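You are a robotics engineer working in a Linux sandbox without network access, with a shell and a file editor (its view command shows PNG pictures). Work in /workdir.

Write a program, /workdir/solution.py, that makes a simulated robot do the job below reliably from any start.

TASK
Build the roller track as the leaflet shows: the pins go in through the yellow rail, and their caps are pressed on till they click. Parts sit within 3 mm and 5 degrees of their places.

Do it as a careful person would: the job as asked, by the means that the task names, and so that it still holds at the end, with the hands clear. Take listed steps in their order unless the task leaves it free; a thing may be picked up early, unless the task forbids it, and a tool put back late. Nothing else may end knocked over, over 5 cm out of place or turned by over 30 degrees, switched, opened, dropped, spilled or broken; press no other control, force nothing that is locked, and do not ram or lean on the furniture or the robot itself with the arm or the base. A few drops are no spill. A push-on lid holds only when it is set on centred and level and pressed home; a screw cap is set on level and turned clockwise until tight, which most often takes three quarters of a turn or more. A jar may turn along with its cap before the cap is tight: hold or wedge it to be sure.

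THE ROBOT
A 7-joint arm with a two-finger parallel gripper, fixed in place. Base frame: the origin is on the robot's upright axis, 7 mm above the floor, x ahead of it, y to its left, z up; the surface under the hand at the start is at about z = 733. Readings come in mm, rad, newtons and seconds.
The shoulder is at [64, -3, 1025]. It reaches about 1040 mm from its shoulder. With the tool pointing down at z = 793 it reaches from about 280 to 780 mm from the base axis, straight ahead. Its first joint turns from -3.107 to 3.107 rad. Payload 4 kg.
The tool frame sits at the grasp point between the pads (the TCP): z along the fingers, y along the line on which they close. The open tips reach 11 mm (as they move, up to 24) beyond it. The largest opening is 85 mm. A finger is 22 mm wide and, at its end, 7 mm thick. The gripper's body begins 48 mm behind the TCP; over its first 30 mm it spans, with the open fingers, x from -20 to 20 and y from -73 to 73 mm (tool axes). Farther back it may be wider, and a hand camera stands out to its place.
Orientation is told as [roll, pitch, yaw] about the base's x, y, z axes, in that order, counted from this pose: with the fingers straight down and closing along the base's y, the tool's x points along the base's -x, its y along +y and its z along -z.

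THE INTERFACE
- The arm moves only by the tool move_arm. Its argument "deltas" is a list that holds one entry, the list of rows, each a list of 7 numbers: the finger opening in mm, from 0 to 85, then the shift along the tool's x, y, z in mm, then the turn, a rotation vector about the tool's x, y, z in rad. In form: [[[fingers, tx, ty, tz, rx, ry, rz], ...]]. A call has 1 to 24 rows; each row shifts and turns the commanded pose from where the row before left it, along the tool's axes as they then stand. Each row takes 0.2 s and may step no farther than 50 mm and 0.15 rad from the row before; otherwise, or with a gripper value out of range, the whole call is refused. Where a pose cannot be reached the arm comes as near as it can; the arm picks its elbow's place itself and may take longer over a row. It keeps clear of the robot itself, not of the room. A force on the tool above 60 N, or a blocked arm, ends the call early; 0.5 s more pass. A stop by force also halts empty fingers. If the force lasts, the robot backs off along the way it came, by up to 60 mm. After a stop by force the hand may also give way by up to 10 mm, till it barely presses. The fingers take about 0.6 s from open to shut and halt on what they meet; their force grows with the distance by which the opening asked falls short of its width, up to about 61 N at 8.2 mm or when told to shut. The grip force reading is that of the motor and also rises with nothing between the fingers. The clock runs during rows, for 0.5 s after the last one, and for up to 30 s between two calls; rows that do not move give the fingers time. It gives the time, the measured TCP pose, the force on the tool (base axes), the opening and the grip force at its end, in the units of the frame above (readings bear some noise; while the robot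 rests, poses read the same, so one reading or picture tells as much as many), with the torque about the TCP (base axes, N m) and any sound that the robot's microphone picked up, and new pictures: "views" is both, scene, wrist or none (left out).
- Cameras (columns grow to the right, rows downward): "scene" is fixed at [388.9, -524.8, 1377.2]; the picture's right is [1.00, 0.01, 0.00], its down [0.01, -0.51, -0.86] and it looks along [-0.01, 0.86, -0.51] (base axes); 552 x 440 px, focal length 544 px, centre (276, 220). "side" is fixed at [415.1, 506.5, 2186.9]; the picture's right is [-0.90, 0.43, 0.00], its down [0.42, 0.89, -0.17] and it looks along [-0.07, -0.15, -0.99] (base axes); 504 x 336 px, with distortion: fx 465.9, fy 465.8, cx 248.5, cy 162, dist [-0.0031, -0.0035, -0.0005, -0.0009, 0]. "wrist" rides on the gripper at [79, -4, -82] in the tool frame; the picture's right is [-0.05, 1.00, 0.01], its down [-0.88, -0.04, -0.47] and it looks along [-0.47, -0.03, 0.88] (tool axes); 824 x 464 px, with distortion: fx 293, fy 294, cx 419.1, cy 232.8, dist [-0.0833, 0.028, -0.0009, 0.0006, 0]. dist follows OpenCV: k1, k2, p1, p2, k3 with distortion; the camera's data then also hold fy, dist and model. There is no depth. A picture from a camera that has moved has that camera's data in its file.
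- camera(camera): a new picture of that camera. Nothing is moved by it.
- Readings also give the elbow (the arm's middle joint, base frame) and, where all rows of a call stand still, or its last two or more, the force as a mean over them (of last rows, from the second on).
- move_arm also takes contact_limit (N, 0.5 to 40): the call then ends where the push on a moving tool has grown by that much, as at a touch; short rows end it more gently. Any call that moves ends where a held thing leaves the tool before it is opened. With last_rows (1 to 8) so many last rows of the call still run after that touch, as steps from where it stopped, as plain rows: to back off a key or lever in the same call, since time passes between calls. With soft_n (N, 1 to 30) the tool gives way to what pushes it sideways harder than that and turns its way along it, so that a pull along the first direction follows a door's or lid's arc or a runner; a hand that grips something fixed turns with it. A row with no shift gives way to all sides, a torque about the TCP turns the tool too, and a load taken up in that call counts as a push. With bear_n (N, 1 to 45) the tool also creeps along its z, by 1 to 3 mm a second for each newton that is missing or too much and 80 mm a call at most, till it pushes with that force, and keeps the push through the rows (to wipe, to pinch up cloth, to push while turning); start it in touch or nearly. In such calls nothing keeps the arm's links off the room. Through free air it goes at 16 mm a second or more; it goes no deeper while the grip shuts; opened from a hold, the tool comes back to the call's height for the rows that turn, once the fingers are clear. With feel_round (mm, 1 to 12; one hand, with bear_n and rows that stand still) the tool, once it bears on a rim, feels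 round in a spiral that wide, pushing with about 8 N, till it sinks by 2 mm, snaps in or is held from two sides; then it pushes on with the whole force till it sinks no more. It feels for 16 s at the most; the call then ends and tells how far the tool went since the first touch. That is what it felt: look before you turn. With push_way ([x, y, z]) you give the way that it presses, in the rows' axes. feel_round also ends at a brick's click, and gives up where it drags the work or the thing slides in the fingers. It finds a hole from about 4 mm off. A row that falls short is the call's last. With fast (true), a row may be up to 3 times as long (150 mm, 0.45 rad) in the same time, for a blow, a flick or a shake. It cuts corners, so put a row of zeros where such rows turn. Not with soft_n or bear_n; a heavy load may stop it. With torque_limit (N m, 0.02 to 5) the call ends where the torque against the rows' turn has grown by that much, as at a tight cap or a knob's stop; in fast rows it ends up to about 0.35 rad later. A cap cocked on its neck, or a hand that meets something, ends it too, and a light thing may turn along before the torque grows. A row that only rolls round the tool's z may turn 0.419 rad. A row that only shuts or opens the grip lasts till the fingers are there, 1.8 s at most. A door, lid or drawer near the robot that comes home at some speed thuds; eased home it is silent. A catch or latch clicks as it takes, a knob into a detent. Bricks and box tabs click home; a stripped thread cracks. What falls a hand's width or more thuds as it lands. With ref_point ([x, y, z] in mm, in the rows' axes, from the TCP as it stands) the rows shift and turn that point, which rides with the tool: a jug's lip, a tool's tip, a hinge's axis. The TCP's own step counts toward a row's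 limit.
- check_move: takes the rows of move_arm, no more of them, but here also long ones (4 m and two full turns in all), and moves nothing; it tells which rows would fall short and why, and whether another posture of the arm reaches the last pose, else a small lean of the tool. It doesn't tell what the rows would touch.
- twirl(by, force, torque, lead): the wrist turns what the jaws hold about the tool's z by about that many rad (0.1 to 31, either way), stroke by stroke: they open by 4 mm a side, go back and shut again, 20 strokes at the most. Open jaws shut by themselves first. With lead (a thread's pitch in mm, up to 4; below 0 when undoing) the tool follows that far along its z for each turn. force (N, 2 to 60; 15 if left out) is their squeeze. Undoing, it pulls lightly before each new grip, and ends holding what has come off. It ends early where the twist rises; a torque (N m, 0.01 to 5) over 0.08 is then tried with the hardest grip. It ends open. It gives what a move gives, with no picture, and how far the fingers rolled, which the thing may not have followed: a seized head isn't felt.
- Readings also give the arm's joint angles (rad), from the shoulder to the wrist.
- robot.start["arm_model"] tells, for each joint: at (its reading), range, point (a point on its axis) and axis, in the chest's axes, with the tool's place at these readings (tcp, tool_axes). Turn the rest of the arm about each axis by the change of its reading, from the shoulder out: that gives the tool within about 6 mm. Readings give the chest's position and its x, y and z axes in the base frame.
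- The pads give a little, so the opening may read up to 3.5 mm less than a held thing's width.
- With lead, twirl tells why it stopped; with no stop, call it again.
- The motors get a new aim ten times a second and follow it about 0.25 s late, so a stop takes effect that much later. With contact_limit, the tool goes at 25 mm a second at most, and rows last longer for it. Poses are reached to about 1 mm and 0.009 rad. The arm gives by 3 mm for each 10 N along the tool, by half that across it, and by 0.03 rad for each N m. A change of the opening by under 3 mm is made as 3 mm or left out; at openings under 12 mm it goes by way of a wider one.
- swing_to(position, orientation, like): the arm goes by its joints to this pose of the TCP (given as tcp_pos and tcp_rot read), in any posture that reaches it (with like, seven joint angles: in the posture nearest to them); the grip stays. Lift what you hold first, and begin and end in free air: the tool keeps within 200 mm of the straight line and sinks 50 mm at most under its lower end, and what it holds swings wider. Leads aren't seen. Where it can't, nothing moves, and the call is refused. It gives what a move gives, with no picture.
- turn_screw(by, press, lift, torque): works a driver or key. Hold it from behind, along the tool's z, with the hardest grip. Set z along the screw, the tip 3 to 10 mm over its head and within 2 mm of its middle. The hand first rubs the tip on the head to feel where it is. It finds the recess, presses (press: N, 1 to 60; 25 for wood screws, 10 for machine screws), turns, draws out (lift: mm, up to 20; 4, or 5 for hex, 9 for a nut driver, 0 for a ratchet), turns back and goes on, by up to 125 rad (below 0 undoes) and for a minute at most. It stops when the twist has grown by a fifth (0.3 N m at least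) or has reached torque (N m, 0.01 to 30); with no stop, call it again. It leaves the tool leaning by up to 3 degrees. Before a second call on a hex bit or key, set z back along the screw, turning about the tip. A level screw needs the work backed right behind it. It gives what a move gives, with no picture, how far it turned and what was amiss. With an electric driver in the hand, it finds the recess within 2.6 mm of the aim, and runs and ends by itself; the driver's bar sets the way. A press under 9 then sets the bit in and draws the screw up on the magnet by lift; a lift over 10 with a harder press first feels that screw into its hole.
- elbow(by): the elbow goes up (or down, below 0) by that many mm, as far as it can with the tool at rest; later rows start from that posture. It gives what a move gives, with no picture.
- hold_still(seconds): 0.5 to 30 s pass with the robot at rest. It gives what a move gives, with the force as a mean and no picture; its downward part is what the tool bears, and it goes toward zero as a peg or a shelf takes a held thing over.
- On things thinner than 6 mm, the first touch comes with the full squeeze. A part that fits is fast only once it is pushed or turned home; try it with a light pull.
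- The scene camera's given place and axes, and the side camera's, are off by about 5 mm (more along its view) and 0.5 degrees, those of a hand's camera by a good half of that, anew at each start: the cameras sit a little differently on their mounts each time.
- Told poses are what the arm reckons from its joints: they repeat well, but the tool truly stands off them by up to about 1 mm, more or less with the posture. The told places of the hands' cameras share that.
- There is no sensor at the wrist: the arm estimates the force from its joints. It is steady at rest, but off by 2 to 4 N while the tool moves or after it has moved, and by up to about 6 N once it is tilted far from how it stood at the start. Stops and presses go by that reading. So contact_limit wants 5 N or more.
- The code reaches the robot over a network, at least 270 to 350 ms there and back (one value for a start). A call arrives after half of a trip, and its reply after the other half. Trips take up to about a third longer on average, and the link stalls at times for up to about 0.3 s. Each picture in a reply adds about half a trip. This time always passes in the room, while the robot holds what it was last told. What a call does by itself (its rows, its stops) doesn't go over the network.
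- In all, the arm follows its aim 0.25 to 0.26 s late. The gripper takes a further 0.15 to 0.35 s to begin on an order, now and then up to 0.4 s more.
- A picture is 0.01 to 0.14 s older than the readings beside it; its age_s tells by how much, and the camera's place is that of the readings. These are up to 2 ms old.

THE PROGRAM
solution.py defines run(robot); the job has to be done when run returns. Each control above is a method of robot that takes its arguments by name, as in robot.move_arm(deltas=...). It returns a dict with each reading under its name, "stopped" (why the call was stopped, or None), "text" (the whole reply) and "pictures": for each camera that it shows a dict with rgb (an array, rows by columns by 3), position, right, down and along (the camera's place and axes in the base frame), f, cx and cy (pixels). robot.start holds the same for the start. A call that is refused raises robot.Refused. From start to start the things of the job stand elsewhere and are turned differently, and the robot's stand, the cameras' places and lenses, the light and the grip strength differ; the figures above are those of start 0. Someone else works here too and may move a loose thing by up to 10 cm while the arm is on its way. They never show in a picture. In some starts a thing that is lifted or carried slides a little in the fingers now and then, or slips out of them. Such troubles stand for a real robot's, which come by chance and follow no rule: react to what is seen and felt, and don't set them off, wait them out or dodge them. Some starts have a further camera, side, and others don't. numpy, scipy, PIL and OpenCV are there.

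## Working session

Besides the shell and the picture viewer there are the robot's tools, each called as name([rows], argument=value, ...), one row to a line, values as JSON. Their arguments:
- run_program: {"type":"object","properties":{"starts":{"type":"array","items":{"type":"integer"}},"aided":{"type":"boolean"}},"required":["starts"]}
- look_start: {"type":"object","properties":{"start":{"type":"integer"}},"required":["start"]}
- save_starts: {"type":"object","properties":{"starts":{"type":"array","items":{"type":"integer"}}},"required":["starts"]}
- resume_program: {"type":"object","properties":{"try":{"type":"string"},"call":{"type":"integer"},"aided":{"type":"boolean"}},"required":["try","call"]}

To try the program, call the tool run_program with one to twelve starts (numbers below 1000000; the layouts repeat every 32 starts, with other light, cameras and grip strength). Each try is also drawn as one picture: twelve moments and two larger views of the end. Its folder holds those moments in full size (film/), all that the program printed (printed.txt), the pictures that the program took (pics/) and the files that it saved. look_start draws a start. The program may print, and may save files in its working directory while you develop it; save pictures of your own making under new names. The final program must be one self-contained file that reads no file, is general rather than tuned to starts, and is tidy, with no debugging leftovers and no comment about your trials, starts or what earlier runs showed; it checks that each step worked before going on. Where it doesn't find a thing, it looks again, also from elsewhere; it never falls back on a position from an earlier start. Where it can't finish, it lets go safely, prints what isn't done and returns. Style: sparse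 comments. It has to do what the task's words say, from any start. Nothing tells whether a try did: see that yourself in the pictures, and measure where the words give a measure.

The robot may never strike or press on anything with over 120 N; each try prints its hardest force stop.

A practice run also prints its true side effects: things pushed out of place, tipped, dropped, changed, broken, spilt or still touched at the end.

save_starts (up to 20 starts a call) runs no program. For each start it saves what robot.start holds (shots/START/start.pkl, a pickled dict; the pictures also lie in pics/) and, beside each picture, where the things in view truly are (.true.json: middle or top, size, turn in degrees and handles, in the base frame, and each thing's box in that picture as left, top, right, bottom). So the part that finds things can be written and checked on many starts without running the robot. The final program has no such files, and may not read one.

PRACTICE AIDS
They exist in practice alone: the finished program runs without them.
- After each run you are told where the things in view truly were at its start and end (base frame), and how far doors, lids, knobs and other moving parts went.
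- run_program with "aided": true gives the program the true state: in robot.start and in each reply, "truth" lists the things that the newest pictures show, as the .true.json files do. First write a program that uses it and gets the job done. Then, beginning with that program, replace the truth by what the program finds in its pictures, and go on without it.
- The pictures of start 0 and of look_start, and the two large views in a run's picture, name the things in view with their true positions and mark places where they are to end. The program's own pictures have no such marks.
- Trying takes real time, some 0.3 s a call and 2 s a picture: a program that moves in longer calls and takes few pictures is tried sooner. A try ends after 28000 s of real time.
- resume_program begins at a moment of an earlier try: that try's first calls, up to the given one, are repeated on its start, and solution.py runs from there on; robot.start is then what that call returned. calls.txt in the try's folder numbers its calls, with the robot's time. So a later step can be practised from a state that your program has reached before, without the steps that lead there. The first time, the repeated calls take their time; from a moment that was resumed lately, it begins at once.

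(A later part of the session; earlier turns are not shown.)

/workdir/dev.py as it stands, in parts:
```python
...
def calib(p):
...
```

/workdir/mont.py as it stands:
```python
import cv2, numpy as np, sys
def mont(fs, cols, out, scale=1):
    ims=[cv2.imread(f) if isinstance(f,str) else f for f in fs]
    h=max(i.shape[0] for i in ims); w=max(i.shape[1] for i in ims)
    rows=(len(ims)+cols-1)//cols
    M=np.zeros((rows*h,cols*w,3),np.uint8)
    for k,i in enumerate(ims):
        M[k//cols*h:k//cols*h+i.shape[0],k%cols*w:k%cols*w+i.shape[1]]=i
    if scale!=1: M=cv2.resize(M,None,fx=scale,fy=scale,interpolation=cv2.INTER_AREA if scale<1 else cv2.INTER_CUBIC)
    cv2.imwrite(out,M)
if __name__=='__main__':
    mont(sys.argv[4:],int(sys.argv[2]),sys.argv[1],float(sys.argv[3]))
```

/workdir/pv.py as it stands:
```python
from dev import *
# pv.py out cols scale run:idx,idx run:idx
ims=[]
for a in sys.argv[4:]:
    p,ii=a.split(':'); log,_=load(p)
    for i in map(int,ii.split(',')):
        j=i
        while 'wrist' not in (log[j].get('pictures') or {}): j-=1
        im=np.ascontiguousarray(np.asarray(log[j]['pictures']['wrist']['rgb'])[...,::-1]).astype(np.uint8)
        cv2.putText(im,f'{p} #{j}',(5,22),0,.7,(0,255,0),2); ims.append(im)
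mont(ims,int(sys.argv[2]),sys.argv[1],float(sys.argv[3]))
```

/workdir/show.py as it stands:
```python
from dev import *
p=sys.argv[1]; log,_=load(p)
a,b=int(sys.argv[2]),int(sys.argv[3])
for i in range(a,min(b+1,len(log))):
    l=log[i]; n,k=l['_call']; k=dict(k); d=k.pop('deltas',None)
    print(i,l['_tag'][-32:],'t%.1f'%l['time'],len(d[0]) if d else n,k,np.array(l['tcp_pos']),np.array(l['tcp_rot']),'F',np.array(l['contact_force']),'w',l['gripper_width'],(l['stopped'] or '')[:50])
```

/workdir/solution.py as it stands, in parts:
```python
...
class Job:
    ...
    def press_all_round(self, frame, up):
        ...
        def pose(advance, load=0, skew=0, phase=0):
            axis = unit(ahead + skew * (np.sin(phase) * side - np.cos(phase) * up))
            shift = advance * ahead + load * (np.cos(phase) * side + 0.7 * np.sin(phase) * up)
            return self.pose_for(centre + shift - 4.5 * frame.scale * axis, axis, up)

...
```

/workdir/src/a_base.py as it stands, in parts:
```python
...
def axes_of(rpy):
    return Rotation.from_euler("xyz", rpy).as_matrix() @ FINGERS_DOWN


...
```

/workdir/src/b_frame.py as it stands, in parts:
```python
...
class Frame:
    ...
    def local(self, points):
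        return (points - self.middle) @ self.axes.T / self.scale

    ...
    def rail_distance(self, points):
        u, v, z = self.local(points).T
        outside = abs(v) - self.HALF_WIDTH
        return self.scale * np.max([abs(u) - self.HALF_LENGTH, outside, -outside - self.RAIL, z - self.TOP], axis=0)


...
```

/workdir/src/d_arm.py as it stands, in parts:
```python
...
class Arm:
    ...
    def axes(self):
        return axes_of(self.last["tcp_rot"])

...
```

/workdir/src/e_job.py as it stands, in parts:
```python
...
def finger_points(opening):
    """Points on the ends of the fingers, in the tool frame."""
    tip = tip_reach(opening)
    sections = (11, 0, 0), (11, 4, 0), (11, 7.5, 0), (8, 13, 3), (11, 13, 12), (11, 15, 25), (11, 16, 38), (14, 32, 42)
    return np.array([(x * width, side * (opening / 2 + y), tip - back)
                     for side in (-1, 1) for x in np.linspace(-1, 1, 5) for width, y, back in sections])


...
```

run_program(starts=[15,44,4,26,30,27,11,14], aided=true)

```text
start 15: the program ran to its end; ended at 1164 s after 565 calls; force stops 0; side effects: none; picture: runs/025_start15/film.png
truly, at the start (base frame, mm): roller middle [647.0, 109.0, 775.0], turned 150.0 degrees; axle pin middle [149.0, 570.0, 760.0], turned 114.0 degrees; roller middle [679.0, 159.0, 775.0], turned 57.0 degrees; axle pin middle [220.0, 584.0, 768.0], turned -68.0 degrees; roller middle [711.0, 209.0, 775.0], turned -123.0 degrees; axle pin middle [265.0, 604.0, 768.0], turned -68.0 degrees; roller middle [743.0, 259.0, 775.0], turned 57.0 degrees; axle pin middle [311.0, 625.0, 768.0], turned -68.0 degrees; axle cap middle [205.0, 394.0, 773.0], turned 13.0 degrees; axle cap middle [255.0, 405.0, 773.0], turned 13.0 degrees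; axle cap middle [305.0, 416.0, 773.0], turned -100.0 degrees; axle cap middle [355.0, 427.0, 773.0], turned 13.0 degrees; cap board middle [280.0, 411.0, 754.0], turned -77.0 degrees; pin board middle [240.0, 601.0, 752.0], turned -66.0 degrees
truly, at the end (base frame, mm): roller middle [508.0, 403.0, 783.0], turned 47.0 degrees; axle pin middle [398.0, 285.0, 784.0], turned -133.0 degrees; roller middle [470.0, 366.0, 783.0], turned -133.0 degrees; axle pin middle [516.0, 396.0, 784.0], turned 47.0 degrees; roller middle [433.0, 327.0, 783.0], turned 47.0 degrees; axle pin middle [472.0, 364.0, 784.0], turned -133.0 degrees; roller middle [396.0, 287.0, 783.0], turned 47.0 degrees; axle pin middle [435.0, 325.0, 784.0], turned 47.0 degrees; axle cap middle [309.0, 630.0, 762.0], turned 115.0 degrees; axle cap middle [256.0, 405.0, 773.0], turned 20.0 degrees; axle cap middle [307.0, 410.0, 774.0], turned -71.0 degrees; axle cap middle [356.0, 427.0, 773.0], turned -179.0 degrees; cap board middle [281.0, 411.0, 754.0], turned -78.0 degrees; leaflet middle [644.0, 590.0, 867.0], turned -62.0 degrees; pin board middle [239.0, 601.0, 752.0], turned -66.0 degrees; roller board middle [695.0, 185.0, 754.0], turned -33.0 degrees
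Setback: the cap did not click
Setback: the cap did not click
Setback: the cap cannot be fitted as it is held
Setback: the cap did not click
Setback: the cap did not click
Setback: the cap cannot be fitted as it is held
Setback: the cap did not click
Setback: the cap did not click
Setback: the cap cannot be fitted as it is held
Setback: the cap did not click
Setback: the cap did not click
Not finished, as the cap did not click. Still to be fitted: 0 rollers, 0 pins, 4 caps.
calls 566 pics 125 time 1163.9 cpu 66

start 44: the program ran to its end; ended at 1115 s after 553 calls; force stops 0; side effects: none; picture: runs/025_start44/film.png
truly, at the start (base frame, mm): roller middle [540.0, 110.0, 770.0], turned -136.0 degrees; axle pin middle [171.0, 475.0, 764.0], turned -85.0 degrees; roller middle [584.0, 150.0, 770.0], turned -137.0 degrees; axle pin middle [204.0, 513.0, 764.0], turned -52.0 degrees; roller middle [628.0, 190.0, 770.0], turned -135.0 degrees; axle pin middle [250.0, 541.0, 764.0], turned -160.0 degrees; roller middle [672.0, 231.0, 770.0], turned -136.0 degrees; axle pin middle [270.0, 587.0, 764.0], turned 2.0 degrees; axle cap middle [300.0, 297.0, 770.0], turned -149.0 degrees; axle cap middle [325.0, 335.0, 770.0], turned -125.0 degrees; axle cap middle [350.0, 373.0, 770.0], turned -125.0 degrees; axle cap middle [375.0, 411.0, 770.0], turned 4.0 degrees; roller board middle [606.0, 170.0, 750.0], turned -47.0 degrees; cap board middle [337.0, 354.0, 750.0], turned -33.0 degrees
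truly, at the end (base frame, mm): roller middle [507.0, 347.0, 779.0], turned -140.0 degrees; axle pin middle [509.0, 345.0, 780.0], turned -140.0 degrees; roller middle [466.0, 312.0, 779.0], turned 40.0 degrees; axle pin middle [468.0, 310.0, 780.0], turned 40.0 degrees; roller middle [424.0, 277.0, 779.0], turned 40.0 degrees; axle pin middle [426.0, 275.0, 780.0], turned 40.0 degrees; roller middle [383.0, 243.0, 779.0], turned 40.0 degrees; axle pin middle [385.0, 240.0, 780.0], turned 40.0 degrees; axle cap middle [360.0, 607.0, 744.0], turned -151.0 degrees; axle cap middle [325.0, 334.0, 770.0], turned -126.0 degrees; axle cap middle [349.0, 372.0, 770.0], turned -126.0 degrees; axle cap middle [374.0, 411.0, 770.0], turned 38.0 degrees; cap board middle [337.0, 353.0, 750.0], turned -33.0 degrees; roller board middle [605.0, 170.0, 750.0], turned -47.0 degrees; pin board middle [214.0, 536.0, 748.0], turned -42.0 degrees; leaflet middle [737.0, 476.0, 879.0], turned -59.0 degrees
Setback: the part slipped out of the fingers
Setback: the cap did not click
Setback: the cap did not click
Setback: the cap cannot be fitted as it is held
Setback: the cap did not click
Setback: the cap did not click
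Setback: the cap cannot be fitted as it is held
Setback: the hand has no room with the part held like this
Setback: the cap did not click
Setback: the cap did not click
Setback: the cap cannot be fitted as it is held
Setback: the hand has no room with the part held like this
Not finished, as the hand has no room with the part held like this. Still to be fitted: 0 rollers, 0 pins, 4 caps.
calls 554 pics 120 time 1114.2 cpu 36

start 4: the program ran to its end; ended at 1045 s after 522 calls; force stops 0; side effects: none; picture: runs/025_start4/film.png
truly, at the start (base frame, mm): roller middle [210.0, 417.0, 781.0], turned 50.0 degrees; axle pin middle [627.0, 161.0, 774.0], turned -62.0 degrees; roller middle [250.0, 460.0, 781.0], turned 50.0 degrees; axle pin middle [671.0, 184.0, 774.0], turned -62.0 degrees; roller middle [291.0, 503.0, 781.0], turned 50.0 degrees; axle pin middle [715.0, 207.0, 774.0], turned -62.0 degrees; roller middle [332.0, 545.0, 781.0], turned 50.0 degrees; axle pin middle [759.0, 230.0, 774.0], turned -62.0 degrees; axle cap middle [350.0, 336.0, 781.0], turned -113.0 degrees; axle cap middle [369.0, 378.0, 781.0], turned -113.0 degrees; axle cap middle [387.0, 419.0, 781.0], turned -113.0 degrees; axle cap middle [406.0, 461.0, 781.0], turned -113.0 degrees; cap board middle [378.0, 398.0, 761.0], turned -24.0 degrees; pin board middle [690.0, 202.0, 759.0], turned -62.0 degrees
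truly, at the end (base frame, mm): roller middle [550.0, 352.0, 790.0], turned 47.0 degrees; axle pin middle [552.0, 350.0, 790.0], turned 47.0 degrees; roller middle [514.0, 313.0, 790.0], turned 47.0 degrees; axle pin middle [516.0, 311.0, 790.0], turned 47.0 degrees; roller middle [477.0, 274.0, 790.0], turned 47.0 degrees; axle pin middle [479.0, 272.0, 790.0], turned 47.0 degrees; roller middle [441.0, 236.0, 790.0], turned -133.0 degrees; axle pin middle [443.0, 234.0, 790.0], turned 47.0 degrees; axle cap middle [775.0, 237.0, 766.0], turned -143.0 degrees; axle cap middle [368.0, 377.0, 781.0], turned -112.0 degrees; axle cap middle [387.0, 418.0, 781.0], turned -112.0 degrees; axle cap middle [406.0, 460.0, 781.0], turned -112.0 degrees; cap board middle [377.0, 398.0, 761.0], turned -24.0 degrees; pin board middle [689.0, 203.0, 759.0], turned -62.0 degrees; roller board middle [271.0, 481.0, 761.0], turned -44.0 degrees; leaflet middle [704.0, 564.0, 873.0], turned -42.0 degrees
Setback: the cap did not click
Setback: the cap did not click
Setback: the cap cannot be fitted as it is held
Setback: the cap did not click
Setback: the cap did not click
Setback: the cap cannot be fitted as it is held
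Setback: the cap has left the finger tips
Setback: the hand has no room with the part held like this
Setback: the hand has no room with the part held like this
Setback: the hand has no room with the part held like this
Setback: the fingers met something beside the cap
Not finished, as the fingers met something beside the cap. Still to be fitted: 0 rollers, 0 pins, 4 caps.
calls 523 pics 114 time 1044.6 cpu 46

start 26: the program ran to its end; ended at 987 s after 496 calls; force stops 2, the hardest at 86 N; side effects: none; picture: runs/025_start26/film.png
truly, at the start (base frame, mm): roller middle [379.0, 448.0, 776.0], turned 28.0 degrees; axle pin middle [639.0, -46.0, 769.0], turned -99.0 degrees; roller middle [428.0, 482.0, 776.0], turned -139.0 degrees; axle pin middle [691.0, -55.0, 769.0], turned 32.0 degrees; roller middle [478.0, 517.0, 776.0], turned 35.0 degrees; axle pin middle [739.0, -33.0, 769.0], turned -93.0 degrees; roller middle [527.0, 551.0, 776.0], turned -139.0 degrees; axle pin middle [789.0, -26.0, 769.0], turned -66.0 degrees; axle cap middle [348.0, 211.0, 775.0], turned 146.0 degrees; axle cap middle [376.0, 251.0, 775.0], turned 146.0 degrees; axle cap middle [403.0, 291.0, 775.0], turned 146.0 degrees; axle cap middle [431.0, 331.0, 775.0], turned 146.0 degrees; pin board middle [713.0, -28.0, 753.0], turned -82.0 degrees; cap board middle [390.0, 271.0, 755.0], turned -34.0 degrees; leaflet middle [795.0, 341.0, 866.0], turned -43.0 degrees
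truly, at the end (base frame, mm): roller middle [617.0, 273.0, 785.0], turned 43.0 degrees; axle pin middle [624.0, 265.0, 785.0], turned 43.0 degrees; roller middle [576.0, 237.0, 785.0], turned -137.0 degrees; axle pin middle [578.0, 235.0, 785.0], turned 43.0 degrees; roller middle [536.0, 200.0, 785.0], turned 43.0 degrees; axle pin middle [538.0, 198.0, 785.0], turned 43.0 degrees; roller middle [497.0, 163.0, 785.0], turned 43.0 degrees; axle pin middle [499.0, 160.0, 785.0], turned 43.0 degrees; axle cap middle [803.0, -23.0, 760.0], turned 142.0 degrees; axle cap middle [376.0, 251.0, 775.0], turned -125.0 degrees; axle cap middle [403.0, 291.0, 775.0], turned -124.0 degrees; axle cap middle [431.0, 331.0, 775.0], turned -124.0 degrees; cap board middle [390.0, 271.0, 755.0], turned -34.0 degrees; leaflet middle [795.0, 341.0, 866.0], turned -43.0 degrees; roller board middle [453.0, 500.0, 755.0], turned -55.0 degrees; pin board middle [713.0, -28.0, 753.0], turned -82.0 degrees
Setback: the cap did not click
Setback: the cap did not click
Setback: the cap cannot be fitted as it is held
Setback: the cap did not click
Setback: the part slipped out of the fingers
Setback: the hand has no room with the part held like this
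Setback: the part slipped out of the fingers
Setback: stopped in row 4: the force on the tool passed its limit at 86 N (the readings are from after the stop); the commanded pose is now the measured one
Setback: stopped in row 4: the force on the tool passed its limit at 64 N (the readings are from after the stop); the commanded pose is now the measured one
Setback: the hand has no room with the part held like this
Setback: the hand has no room with the part held like this
Not finished, as the hand has no room with the part held like this. Still to be fitted: 0 rollers, 0 pins, 4 caps.
calls 497 pics 126 time 986.6 cpu 64

start 30: the program ran to its end; ended at 1064 s after 536 calls; force stops 0; side effects: none; picture: runs/025_start30/film.png
truly, at the start (base frame, mm): roller middle [158.0, 537.0, 777.0], turned 69.0 degrees; axle pin middle [648.0, 266.0, 771.0], turned -75.0 degrees; roller middle [178.0, 592.0, 777.0], turned 69.0 degrees; axle pin middle [688.0, 307.0, 770.0], turned -91.0 degrees; roller middle [199.0, 648.0, 777.0], turned 68.0 degrees; axle pin middle [736.0, 321.0, 770.0], turned -58.0 degrees; roller middle [220.0, 703.0, 777.0], turned 69.0 degrees; axle pin middle [784.0, 334.0, 770.0], turned -58.0 degrees; axle cap middle [296.0, 508.0, 775.0], turned -108.0 degrees; axle cap middle [308.0, 552.0, 775.0], turned -108.0 degrees; axle cap middle [319.0, 596.0, 776.0], turned 20.0 degrees; axle cap middle [331.0, 640.0, 775.0], turned -108.0 degrees
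truly, at the end (base frame, mm): roller middle [505.0, 511.0, 786.0], turned -129.0 degrees; axle pin middle [512.0, 506.0, 786.0], turned -129.0 degrees; roller middle [470.0, 471.0, 786.0], turned 51.0 degrees; axle pin middle [472.0, 469.0, 786.0], turned 51.0 degrees; roller middle [435.0, 430.0, 786.0], turned 51.0 degrees; axle pin middle [438.0, 428.0, 786.0], turned 51.0 degrees; roller middle [402.0, 389.0, 786.0], turned 51.0 degrees; axle pin middle [404.0, 387.0, 786.0], turned 51.0 degrees; axle cap middle [688.0, 308.0, 765.0], turned 106.0 degrees; axle cap middle [308.0, 553.0, 775.0], turned -109.0 degrees; axle cap middle [319.0, 596.0, 776.0], turned -33.0 degrees; axle cap middle [331.0, 640.0, 775.0], turned -111.0 degrees; cap board middle [313.0, 574.0, 756.0], turned -15.0 degrees; roller board middle [189.0, 620.0, 757.0], turned -20.0 degrees; pin board middle [710.0, 321.0, 755.0], turned -74.0 degrees; leaflet middle [591.0, 760.0, 869.0], turned -21.0 degrees
Setback: the cap did not click
Setback: the cap did not click
Setback: the cap cannot be fitted as it is held
Setback: the cap did not click
Setback: the cap did not click
Setback: the cap cannot be fitted as it is held
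Setback: the cap did not click
Setback: the cap did not click
Setback: the cap cannot be fitted as it is held
Setback: the cap did not click
Setback: the cap did not click
Not finished, as the cap did not click. Still to be fitted: 0 rollers, 0 pins, 4 caps.
calls 537 pics 107 time 1063.9 cpu 33

start 27: the program ran to its end; ended at 1034 s after 535 calls; force stops 0; side effects: none; picture: runs/025_start27/film.png
truly, at the start (base frame, mm): roller middle [242.0, 533.0, 775.0], turned 59.0 degrees; axle pin middle [624.0, 142.0, 769.0], turned -45.0 degrees; roller middle [272.0, 583.0, 775.0], turned 59.0 degrees; axle pin middle [652.0, 182.0, 769.0], turned -26.0 degrees; roller middle [301.0, 633.0, 775.0], turned -121.0 degrees; axle pin middle [680.0, 222.0, 769.0], turned -45.0 degrees; roller middle [330.0, 683.0, 775.0], turned 59.0 degrees; axle pin middle [708.0, 261.0, 769.0], turned -26.0 degrees; axle cap middle [360.0, 462.0, 774.0], turned -66.0 degrees; axle cap middle [383.0, 500.0, 774.0], turned -120.0 degrees; axle cap middle [405.0, 539.0, 774.0], turned -120.0 degrees; axle cap middle [428.0, 577.0, 774.0], turned -120.0 degrees; cap board middle [394.0, 519.0, 755.0], turned -31.0 degrees; roller board middle [286.0, 608.0, 755.0], turned -31.0 degrees
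truly, at the end (base frame, mm): roller middle [573.0, 418.0, 784.0], turned -134.0 degrees; axle pin middle [580.0, 412.0, 784.0], turned -134.0 degrees; roller middle [535.0, 382.0, 784.0], turned -134.0 degrees; axle pin middle [537.0, 380.0, 784.0], turned 46.0 degrees; roller middle [498.0, 345.0, 784.0], turned -134.0 degrees; axle pin middle [500.0, 343.0, 784.0], turned 46.0 degrees; roller middle [462.0, 307.0, 784.0], turned 46.0 degrees; axle pin middle [464.0, 305.0, 784.0], turned 46.0 degrees; axle cap middle [705.0, 265.0, 763.0], turned 144.0 degrees; axle cap middle [382.0, 499.0, 774.0], turned -120.0 degrees; axle cap middle [405.0, 538.0, 774.0], turned -120.0 degrees; axle cap middle [428.0, 576.0, 774.0], turned -120.0 degrees; cap board middle [393.0, 519.0, 755.0], turned -31.0 degrees; pin board middle [660.0, 206.0, 753.0], turned -35.0 degrees; leaflet middle [730.0, 509.0, 867.0], turned -29.0 degrees; roller board middle [286.0, 608.0, 755.0], turned -31.0 degrees
Setback: the cap did not click
Setback: the cap did not click
Setback: the cap cannot be fitted as it is held
Setback: the cap did not click
Setback: the cap did not click
Setback: the cap cannot be fitted as it is held
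Setback: the cap did not click
Setback: the cap did not click
Setback: the cap cannot be fitted as it is held
Setback: the cap did not click
Setback: the cap did not click
Not finished, as the cap did not click. Still to be fitted: 0 rollers, 0 pins, 4 caps.
calls 536 pics 107 time 1033.8 cpu 31

start 11: the program ran to its end; ended at 1036 s after 526 calls; force stops 0; side effects: none; picture: runs/025_start11/film.png
truly, at the start (base frame, mm): roller middle [205.0, 508.0, 767.0], turned -114.0 degrees; axle pin middle [582.0, 109.0, 761.0], turned -30.0 degrees; roller middle [231.0, 559.0, 767.0], turned -117.0 degrees; axle pin middle [606.0, 151.0, 761.0], turned -27.0 degrees; roller middle [257.0, 610.0, 767.0], turned -118.0 degrees; axle pin middle [630.0, 193.0, 761.0], turned -32.0 degrees; roller middle [284.0, 660.0, 767.0], turned 59.0 degrees; axle pin middle [654.0, 234.0, 761.0], turned -30.0 degrees; axle cap middle [410.0, 418.0, 767.0], turned 77.0 degrees; axle cap middle [414.0, 467.0, 767.0], turned -94.0 degrees; axle cap middle [418.0, 517.0, 767.0], turned -94.0 degrees; axle cap middle [423.0, 566.0, 767.0], turned -94.0 degrees; cap board middle [415.0, 492.0, 748.0], turned -5.0 degrees; pin board middle [612.0, 176.0, 745.0], turned -30.0 degrees; roller board middle [244.0, 584.0, 747.0], turned -27.0 degrees
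truly, at the end (base frame, mm): roller middle [520.0, 376.0, 776.0], turned 47.0 degrees; axle pin middle [527.0, 370.0, 776.0], turned 47.0 degrees; roller middle [484.0, 339.0, 776.0], turned 47.0 degrees; axle pin middle [486.0, 337.0, 776.0], turned 47.0 degrees; roller middle [448.0, 301.0, 776.0], turned 47.0 degrees; axle pin middle [451.0, 299.0, 776.0], turned 47.0 degrees; roller middle [413.0, 263.0, 776.0], turned -133.0 degrees; axle pin middle [415.0, 261.0, 776.0], turned 47.0 degrees; axle cap middle [650.0, 237.0, 755.0], turned 150.0 degrees; axle cap middle [414.0, 467.0, 767.0], turned 83.0 degrees; axle cap middle [418.0, 516.0, 767.0], turned 84.0 degrees; axle cap middle [423.0, 566.0, 767.0], turned 80.0 degrees; cap board middle [415.0, 491.0, 748.0], turned -5.0 degrees; pin board middle [611.0, 176.0, 745.0], turned -30.0 degrees; roller board middle [244.0, 584.0, 747.0], turned -27.0 degrees; leaflet middle [630.0, 633.0, 874.0], turned -49.0 degrees
Setback: the cap did not click
Setback: the cap did not click
Setback: the cap cannot be fitted as it is held
Setback: the cap did not click
Setback: the cap did not click
Setback: the cap cannot be fitted as it is held
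Setback: the cap did not click
Setback: the cap did not click
Setback: the cap cannot be fitted as it is held
Setback: the cap did not click
Setback: the cap did not click
Not finished, as the cap did not click. Still to be fitted: 0 rollers, 0 pins, 4 caps.
calls 527 pics 107 time 1035.2 cpu 20

start 14: the program ran to its end; ended at 970 s after 503 calls; force stops 0; side effects: none; picture: runs/025_start14/film.png
truly, at the start (base frame, mm): roller middle [679.0, 156.0, 768.0], turned -23.0 degrees; axle pin middle [259.0, 508.0, 761.0], turned -137.0 degrees; roller middle [704.0, 210.0, 768.0], turned -115.0 degrees; axle pin middle [303.0, 530.0, 761.0], turned -138.0 degrees; roller middle [729.0, 264.0, 768.0], turned 65.0 degrees; axle pin middle [358.0, 532.0, 761.0], turned -32.0 degrees; roller middle [754.0, 317.0, 768.0], turned -115.0 degrees; axle pin middle [392.0, 576.0, 761.0], turned 10.0 degrees; axle cap middle [402.0, 437.0, 767.0], turned 128.0 degrees; axle cap middle [442.0, 468.0, 767.0], turned 129.0 degrees; axle cap middle [482.0, 499.0, 767.0], turned 153.0 degrees; axle cap middle [522.0, 531.0, 767.0], turned 127.0 degrees
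truly, at the end (base frame, mm): roller middle [615.0, 374.0, 776.0], turned 43.0 degrees; axle pin middle [617.0, 372.0, 777.0], turned 43.0 degrees; roller middle [576.0, 338.0, 776.0], turned -137.0 degrees; axle pin middle [578.0, 336.0, 777.0], turned -137.0 degrees; roller middle [537.0, 302.0, 776.0], turned -137.0 degrees; axle pin middle [539.0, 299.0, 777.0], turned -137.0 degrees; roller middle [497.0, 265.0, 776.0], turned 43.0 degrees; axle pin middle [499.0, 263.0, 777.0], turned -137.0 degrees; axle cap middle [407.0, 586.0, 755.0], turned 115.0 degrees; axle cap middle [389.0, 580.0, 755.0], turned 117.0 degrees; axle cap middle [388.0, 579.0, 775.0], turned -62.0 degrees; axle cap middle [523.0, 531.0, 767.0], turned -144.0 degrees; cap board middle [462.0, 484.0, 747.0], turned -52.0 degrees; roller board middle [717.0, 239.0, 747.0], turned -25.0 degrees; pin board middle [338.0, 547.0, 745.0], turned -70.0 degrees; leaflet middle [748.0, 615.0, 868.0], turned -38.0 degrees
Setback: the cap did not click
Setback: the cap did not click
Setback: the cap cannot be fitted as it is held
Setback: the cap did not click
Setback: the cap did not click
Setback: the cap cannot be fitted as it is held
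Setback: the cap did not click
Setback: the cap did not click
Setback: the cap cannot be fitted as it is held
Setback: stopped in row 2: the arm was blocked (hand on something outside); the commanded pose is now the measured one
Setback: stopped in row 2: the arm was blocked (hand on something outside); the commanded pose is now the measured one
Not finished, as stopped in row 2: the arm was blocked (hand on something outside); the commanded pose is now the measured one. Still to be fitted: 0 rollers, 0 pins, 4 caps.
calls 504 pics 107 time 969.6 cpu 36
```

```bash
cd /workdir && sed -i 's/axis = unit(ahead + skew \* (np.sin(phase) \* side - np.cos(phase) \* up))/axis = unit(ahead + skew * (np.cos(phase) * up - np.sin(phase) * side))/' src/e_job.py && grep -n "skew \*" src/e_job.py; grep round runs/025_start26/notes.txt | head -4 | cut -c1-120; awk '/guesses cap/{f=1} f' runs/025_start26/notes.txt | grep -v "round\|home\|rests\|level\|pushed" | cut -c1-190
```

```text
586:            axis = unit(ahead + skew * (np.cos(phase) * up - np.sin(phase) * side))
#287 round 11.00 now [11.0 -1.8 -0.24] gap 3.17 [-2.6 0.98 -0.80] 20.30 
#355 round 11.00 now [1.1 -0.68 1.1] gap 3.88 [-20.5 5.1 7.8] 20.30 
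#356 round 11.82 now [12.0 -3.3 1.3] gap 1.12 [-1.4 0.67 -0.80] 20.30 
#263 guesses cap ((0.43 [354.9 207.3]) (0.47 [380.9 247.5]) (0.52 [410.9 287.3]) (0.44 [438.9 323.3]) (0.25 [545.0 547.2]) (0.22 [531.0 529.2]))
#269 seen cap [354.9 207.3 775.4] (<349,211,774.6 y326 s-0 @0.80 err[1.3 0.44 -0.42]> <377,251,774.6 y326 s-0 @0.85 err[0.99 0.20 -0.37]> <405,291,774.4 y326 s-0 @0.84 err[1.5 0.81 -0.60]>)
#271 pick cap <349,211,774.7 y326 s-0 @0.83 err[1.4 0.39 -0.35]> 0.92
#271 grasp [-34.3 0.00 0.10] 0
#275 grip 21.20 21.28 54.00 [0.05 0.40 -0.85] [-1.1 0.93 3.5]
#280 hold cap [-0.05 -0.03 4.9] 13.51 <567,325,813.8 y313 s13 @0.80 err[1.4 0.33 -1.2]> 20.30
#289 SETBACK the cap did not click
#299 hold cap [0.40 -0.04 0.00] 0.28 <568,325,809.4 y314 s0 @0.94 err[1.6 -0.18 -1.6]> 20.30
#309 SETBACK the cap did not click
#319 hold cap [-0.02 -0.28 0.05] 0.32 <567,325,809.0 y313 s0 @0.93 err[1.5 0.31 -0.95]> 20.30
#319 SETBACK the cap cannot be fitted as it is held
#326 put back <788,-21,762.2 y188 s0 @0.00 err[1.4 0.70 -0.77]> [0.00 0.00]
#335 seen cap [788.6 -21.5 763.1] (<788,-21,762.6 y186 s0 @0.84 err[-0.14 1.0 -0.39]>)
#337 pick cap <788,-21,762.6 y186 s0 @0.84 err[-0.08 0.93 -0.41]> 0.91
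#337 grasp [-173.9 0.00 5.7] 0
#341 grip 20.30 21.28 53.80 [0.10 -0.77 0.16] [-1.5 0.99 3.6]
#347 hold cap [0.04 -0.39 0.14] 0.20 <568,324,808.5 y314 s0 @0.74 err[1.3 0.40 -0.49]> 20.30
#358 SETBACK the cap did not click
#359 SETBACK the part slipped out of the fingers
#375 guesses cap ((1 [567.5 324.9]) (0.56 [557.5 315.5]) (0.57 [534.0 337.3]) (0.51 [438.2 325.9]) (0.49 [410.2 285.9]) (0.46 [381.5 247.5]))
#381    id 1 <554,326,745.2 y358 s18 @0.53 err[2.3 -0.57 -3.8]> True
#381 seen cap [567.5 324.9 776.6] (<552,327,751.3 y360 s-90 @0.86 err[0.22 0.09 2.3]>)
#383 pick cap <552,327,749.6 y180 s89 @0.72 err[-0.43 -0.07 0.60]> 0.69
#383 grasp [163.3 0.00 28.0] 0
#391 grip 21.20 21.28 53.80 [-0.24 0.12 -0.91] [-1.6 -0.10 3.2]
#393 SETBACK the hand has no room with the part held like this
#395   !! put_back>travel stopped in row 4: the held thing left the tool; the commande 
#395 SETBACK the part slipped out of the fingers
#411 guesses cap ((1 [588.9 291.0]) (0.53 [619.1 335.6]) (0.57 [596.9 355.2]) (0.55 [584.8 365.0]) (0.47 [383.1 245.6]) (0.46 [411.1 287.6]) (0.45 [436.1 327.9]))
#417    id 1 <583,289,750.4 y226 s4 @0.61> False
#417 seen cap [588.9 291.0 776.6] (<607,357,750.9 y360 s-90 @0.79 err[0.13 -0.88 1.9]>)
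#423 seen cap [607.1 357.1 750.9] (<606,357,750.2 y179 s-86 @0.78 err[0.58 0.62 1.2]>)
#425 pick cap <606,357,749.2 y359 s86 @0.75 err[-0.64 -0.56 0.20]> 0.71
#425 grasp [-136.7 0.00 28.0] -2.61
#426   !! pick>close_on>settle>go stopped in row 4: the force on the tool passed its limit at  
#428 SETBACK stopped in row 4: the force on the tool passed its limit at 86 N (the readings are from after the stop); the commanded pose is now the measured one
#435 seen cap [606.4 357.4 750.2] (<606,357,750.1 y179 s-87 @0.78 err[0.70 0.63 1.1]>)
#437 pick cap <606,357,749.2 y359 s87 @0.74 err[-0.62 -0.71 0.16]> 0.84
#437 grasp [-136.7 0.00 28.0] -5.65
#439   !! pick>close_on>settle>go stopped in row 4: the force on the tool passed its limit at  
#441   !! pick stopped in row 3: the held thing left the tool; the commande 
#441 SETBACK stopped in row 4: the force on the tool passed its limit at 64 N (the readings are from after the stop); the commanded pose is now the measured one
#448 seen cap [606.3 357.4 750.1] (<606,357,750.9 y179 s-88 @0.80 err[0.62 0.58 1.9]>)
#450 pick cap <606,357,750.0 y359 s88 @0.75 err[-0.53 -0.68 0.97]> 0.90
#450 grasp [-106.7 0.00 28.0] -5.48
#455 grip 20.90 21.28 53.90 [-0.08 2.6 -0.29] [-0.34 -1.1 0.59]
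#457 SETBACK the hand has no room with the part held like this
#465 put back <789,-22,766.5 y187 s28 @0.00 err[0.44 0.58 0.48]> [28.0 0.00]
#474    id 1 <804,-16,761.6 y183 s-19 @0.49 err[-0.12 2.0 1.6]> True
#474 seen cap [788.6 -21.5 763.1] (<804,-15,762.0 y181 s-89 @0.80 err[0.31 0.76 2.0]>)
#476 pick cap <804,-15,760.7 y2 s89 @0.78 err[-0.35 -0.78 0.70]> 0.92
#476 grasp [-166.7 0.00 28.0] 0
#482 grip 20.90 21.28 53.70 [0.15 0.13 0.09] [-2.5 1.9 2.1]
#484 SETBACK the hand has no room with the part held like this
#490 put back <789,-22,766.7 y188 s28 @0.00 err[0.13 -0.04 0.71]> [28.0 0.00]
```

```bash
cd /workdir && for s in 14 4; do echo == $s; awk '/guesses cap/{f=1} f' runs/025_start$s/notes.txt | grep -v "round\|home\|rests\|level\|pushed\|did not click" | cut -c1-170 | tail -32; done
```

```text
== 14
#275 grip 20.70 20.99 45.30 [-0.42 -0.25 -0.45] [-1.5 -0.53 -0.65]
#280 hold cap [0.08 -0.25 0.11] -0.03 <569,425,801.2 y313 s-0 @0.83 err[1.6 -0.12 -0.77]> 20.70
#302 hold cap [-0.14 0.07 0.00] -0.16 <568,425,800.5 y313 s0 @0.84 err[1.8 0.01 -0.52]> 20.70
#322 hold cap [0.10 0.26 -0.08] -0.18 <569,425,800.3 y313 s-0 @0.71 err[0.70 0.34 -0.72]> 20.70
#322 SETBACK the cap cannot be fitted as it is held
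#327 put back <391,581,755.0 y207 s0 @0.00 err[-0.22 0.84 0.01]> [0.00 0.00]
#336 seen cap [390.4 581.2 755.2] (<391,580,755.7 y28 s-1 @0.71 err[0.39 -0.23 0.69]> <443,468,766.6 y309 s0 @0.88 err[0.59 0.33 -0.43]> <483,499,766.7 y306 s-1 @0.84 err
#342 seen cap [446.3 464.7 767.2] (<442,468,765.6 y128 s0 @0.69 err[-0.23 -0.26 -1.4]> <483,499,766.0 y128 s0 @0.75 err[-0.47 -1.2 -1.0]> <524,531,766.8 y129 s1 @0.75 err
#344 pick cap <442,468,765.8 y308 s0 @0.70 err[-0.05 0.27 -1.2]> 0.72
#344 grasp [128.2 0.00 0.29] 0
#347 grip 20.70 20.99 45.00 [-0.09 0.48 -0.05] [-0.43 -0.82 1.3]
#352 hold cap [-0.15 0.95 0.33] 0.84 <568,425,801.4 y313 s1 @0.82 err[-0.28 0.12 -1.6]> 20.40
#373 hold cap [0.22 -0.06 0.07] 0.60 <569,425,800.0 y313 s1 @0.80 err[-1.3 0.25 -2.0]> 20.10
#393 hold cap [-0.06 -0.11 1.0] 5.28 <569,425,801.3 y313 s5 @0.86 err[-1.1 0.41 -1.7]> 20.10
#393 SETBACK the cap cannot be fitted as it is held
#402   !! put_back stopped in row 6: the force on the tool changed by as much a 
#402 put back <392,584,765.3 y207 s-1 @0.00 err[-2.8 0.59 -9.7]> [0.00 0.00]
#411 seen cap [390.4 581.2 755.2] (<389,583,774.9 y207 s1 @0.80 err[-0.15 0.57 -0.07]> <483,499,767.2 y128 s-1 @0.70 err[-1.1 -0.71 0.17]>)
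#417 seen cap [486.3 496.7 767.2] (<483,499,766.1 y128 s0 @0.78 err[-0.44 -0.61 -0.95]> <523,531,766.0 y128 s0 @0.85 err[-0.34 -1.4 -0.97]> <390,582,775.9 y28 s-0 @0.74 e
#419 pick cap <483,499,766.5 y308 s1 @0.74 err[0.06 0.67 -0.55]> 0.72
#419 grasp [128.0 0.00 0.53] 0
#425 grip 20.70 20.99 44.70 [0.37 -0.05 -0.02] [-0.78 0.60 -0.72]
#430 hold cap [0.15 -0.05 -0.02] 0.17 <569,425,801.2 y312 s0 @0.82 err[-0.28 -0.14 0.18]> 20.70
#453 hold cap [0.06 0.19 -0.19] 2.38 <568,426,799.8 y313 s2 @0.85 err[-0.52 0.07 -0.23]> 20.70
#476 hold cap [-0.18 0.20 -0.04] 1.66 <569,426,800.6 y313 s2 @0.86 err[-0.12 -0.37 -0.38]> 20.70
#476 SETBACK the cap cannot be fitted as it is held
#483   !! put_back>settle>go stopped in row 2: the arm was blocked (hand on something out 
#483 SETBACK stopped in row 2: the arm was blocked (hand on something outside); the commanded pose is now the measured one
#490   !! put_back>settle>go stopped in row 2: the arm was blocked (hand on something out 
#490 SETBACK stopped in row 2: the arm was blocked (hand on something outside); the commanded pose is now the measured one
#498   !! stand_clear>put_back stopped in row 5: the force on the tool changed by as much a 
#498 put back <391,579,759.7 y207 s-0 @0.00 err[-0.61 0.15 4.7]> [0.00 0.00]
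== 4
#400 put back <713,212,767.8 y208 s0 @0.00 err[0.34 0.02 -1.2]> [0.00 0.00]
#409 seen cap [712.6 211.6 767.6] (<713,211,767.7 y208 s0 @0.88 err[0.22 -0.21 -0.27]>)
#411 pick cap <713,211,767.7 y208 s0 @0.89 err[0.25 -0.18 -0.26]> 0.94
#411 grasp [-152.1 0.00 -0.31] 0
#417 grip 20.20 20.93 95.60 [-0.03 0.78 0.09] [-1.2 -1.2 -0.59]
#422 hold cap [1.1 1.9 15.8] -39.88 <499,401,829.0 y316 s-40 @0.71 err[-0.04 1.2 -1.0]> 19.40
#422 SETBACK the cap has left the finger tips
#427 put back <712,211,766.7 y208 s-0 @0.00 err[1.7 -0.16 -17.3]> [0.00 0.00]
#436 seen cap [712.6 211.6 767.6] (<722,216,766.5 y179 s-89 @0.84 err[-0.28 0.51 0.52]>)
#438 pick cap <722,217,765.4 y359 s89 @0.81 err[0.26 -0.41 -0.62]> 0.91
#438 grasp [-163.3 0.00 28.0] 0
#444 grip 20.90 20.93 95.90 [0.36 0.77 -0.81] [-3.2 1.6 -0.75]
#446 SETBACK the hand has no room with the part held like this
#454 put back <757,235,770.2 y207 s28 @0.00 err[-0.64 0.41 -0.79]> [28.0 0.00]
#463 seen cap [756.6 234.8 767.2] (<769,240,764.9 y180 s90 @0.83 err[0.16 0.64 -1.1]>)
#465 pick cap <769,241,765.3 y360 s90 @0.79 err[-0.12 -0.43 -0.66]> 0.89
#465 grasp [-163.3 0.00 28.0] 0
#471 grip 20.50 20.93 95.60 [-0.62 -0.02 -0.25] [-1.2 0.70 -0.21]
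#473 SETBACK the hand has no room with the part held like this
#481 put back <756,235,770.3 y207 s28 @0.00 err[-0.47 0.01 -0.69]> [28.0 0.00]
#490 seen cap [756.6 234.8 767.2] (<770,238,765.7 y2 s89 @0.81 err[-0.29 0.02 -0.30]>)
#492 pick cap <770,238,766.1 y2 s89 @0.83 err[-0.28 0.23 0.11]> 0.90
#492 grasp [-163.3 0.00 28.0] 0
#495 grip 20.90 20.93 95.30 [-0.30 0.37 -0.22] [-0.30 1.8 0.17]
#497 SETBACK the hand has no room with the part held like this
#502 put back <757,235,770.2 y208 s28 @0.00 err[-0.19 -0.13 -0.83]> [28.0 0.00]
#511 seen cap [756.6 234.8 767.2] (<775,237,765.5 y180 s90 @0.83 err[-0.10 0.22 -0.55]>)
#513 pick cap <775,237,766.1 y180 s90 @0.82 err[-0.13 -0.07 0.07]> 0.91
#513 grasp [-163.3 0.00 28.0] 0
#516   !! pick>close_on stopped in row 1: the force on the tool changed by as much a 
#516 met [-0.68 -0.02 2.6]
#519 SETBACK the fingers met something beside the cap
```

```bash
cd /workdir && python3 show.py 025_start26 425 427 | cut -c1-200; python3 show.py 025_start26 391 395 | cut -c1-200; python3 - <<'E'
from dev import *
log,fr,m=calib('025_start26')
for i in (425,426,439):
    l=log[i]; A=axes_of(l['tcp_rot']); p=np.array(l['tcp_pos'])
    F=p+finger_points(l['gripper_width'])@A.T
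    print(i,fr.local(p),'tool z',fr.axes@A[:,2],'x',fr.axes@A[:,0],'fingers',fr.rail_distance(F).min(),'F',fr.axes@l['contact_force'],l['torque'])
E
python3 pv.py v/a.png 2 .8 025_start26:425,383
```

```text
425 pick>travel>go t840.6 3 {'views': 'wrist'} [584.  333.2 820.8] [ 0.01  0.5  -2.38] F [-5.4 -2.2 14.5] w 45.5 
426 pick>close_on>settle>go t842.5 4 {} [595.2 336.5 813.1] [ 0.03  0.5  -2.39] F [-4.3  1.7  2.6] w 33.1 stopped in row 4: the force on the tool passed its
427 pick>jaws t843.9 3 {} [596.7 335.6 814.7] [ 0.03  0.5  -2.39] F [-4.1 -1.2  6.1] w 30.1 
391 pick>close_on>jaws t763.0 3 {} [541.9 330.1 769.8] [-0.    0.49  2.85] F [-1.6  0.   3.4] w 21.2 
392 pick>go t764.4 3 {} [537.  332.3 779.6] [-0.    0.49  2.85] F [-2.3  0.9  0.9] w 21.2 
393 pick>go t765.6 2 {} [520.  336.8 813.4] [-0.    0.49  2.85] F [-1.9  1.3  1.7] w 21.2 
394 put_back>travel>rise>go t767.6 2 {} [520.1 337.  849.7] [-0.    0.48  2.85] F [-1.1  0.9  0.5] w 21.2 
395 put_back>travel t769.2 21 {} [578.7 293.2 850.4] [-0.27  0.38  2.31] F [-3.5  1.5  1.5] w 0.0 stopped in row 4: the held thing left the tool; th
425 [102.2   67.92  35.94] tool z [ 0.48 -0.01 -0.88] x [0.88 0.   0.48] fingers -0.7163822598735297 F [-5.44  2.1  14.5 ] [-0.46, -0.29, -0.27]
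426 [112.97  62.46  27.97] tool z [ 0.48 -0.03 -0.88] x [ 0.88 -0.    0.48] fingers -0.8254474128597907 F [-1.96  4.19  2.6 ] [-0.07, -0.25, -0.12]
439 [112.48  34.5   17.12] tool z [ 0.48 -0.03 -0.88] x [ 0.88 -0.02  0.48] fingers 6.166137511490916 F [-1.48 -0.26  4.  ] [0.0, 0.49, 0.22]
```

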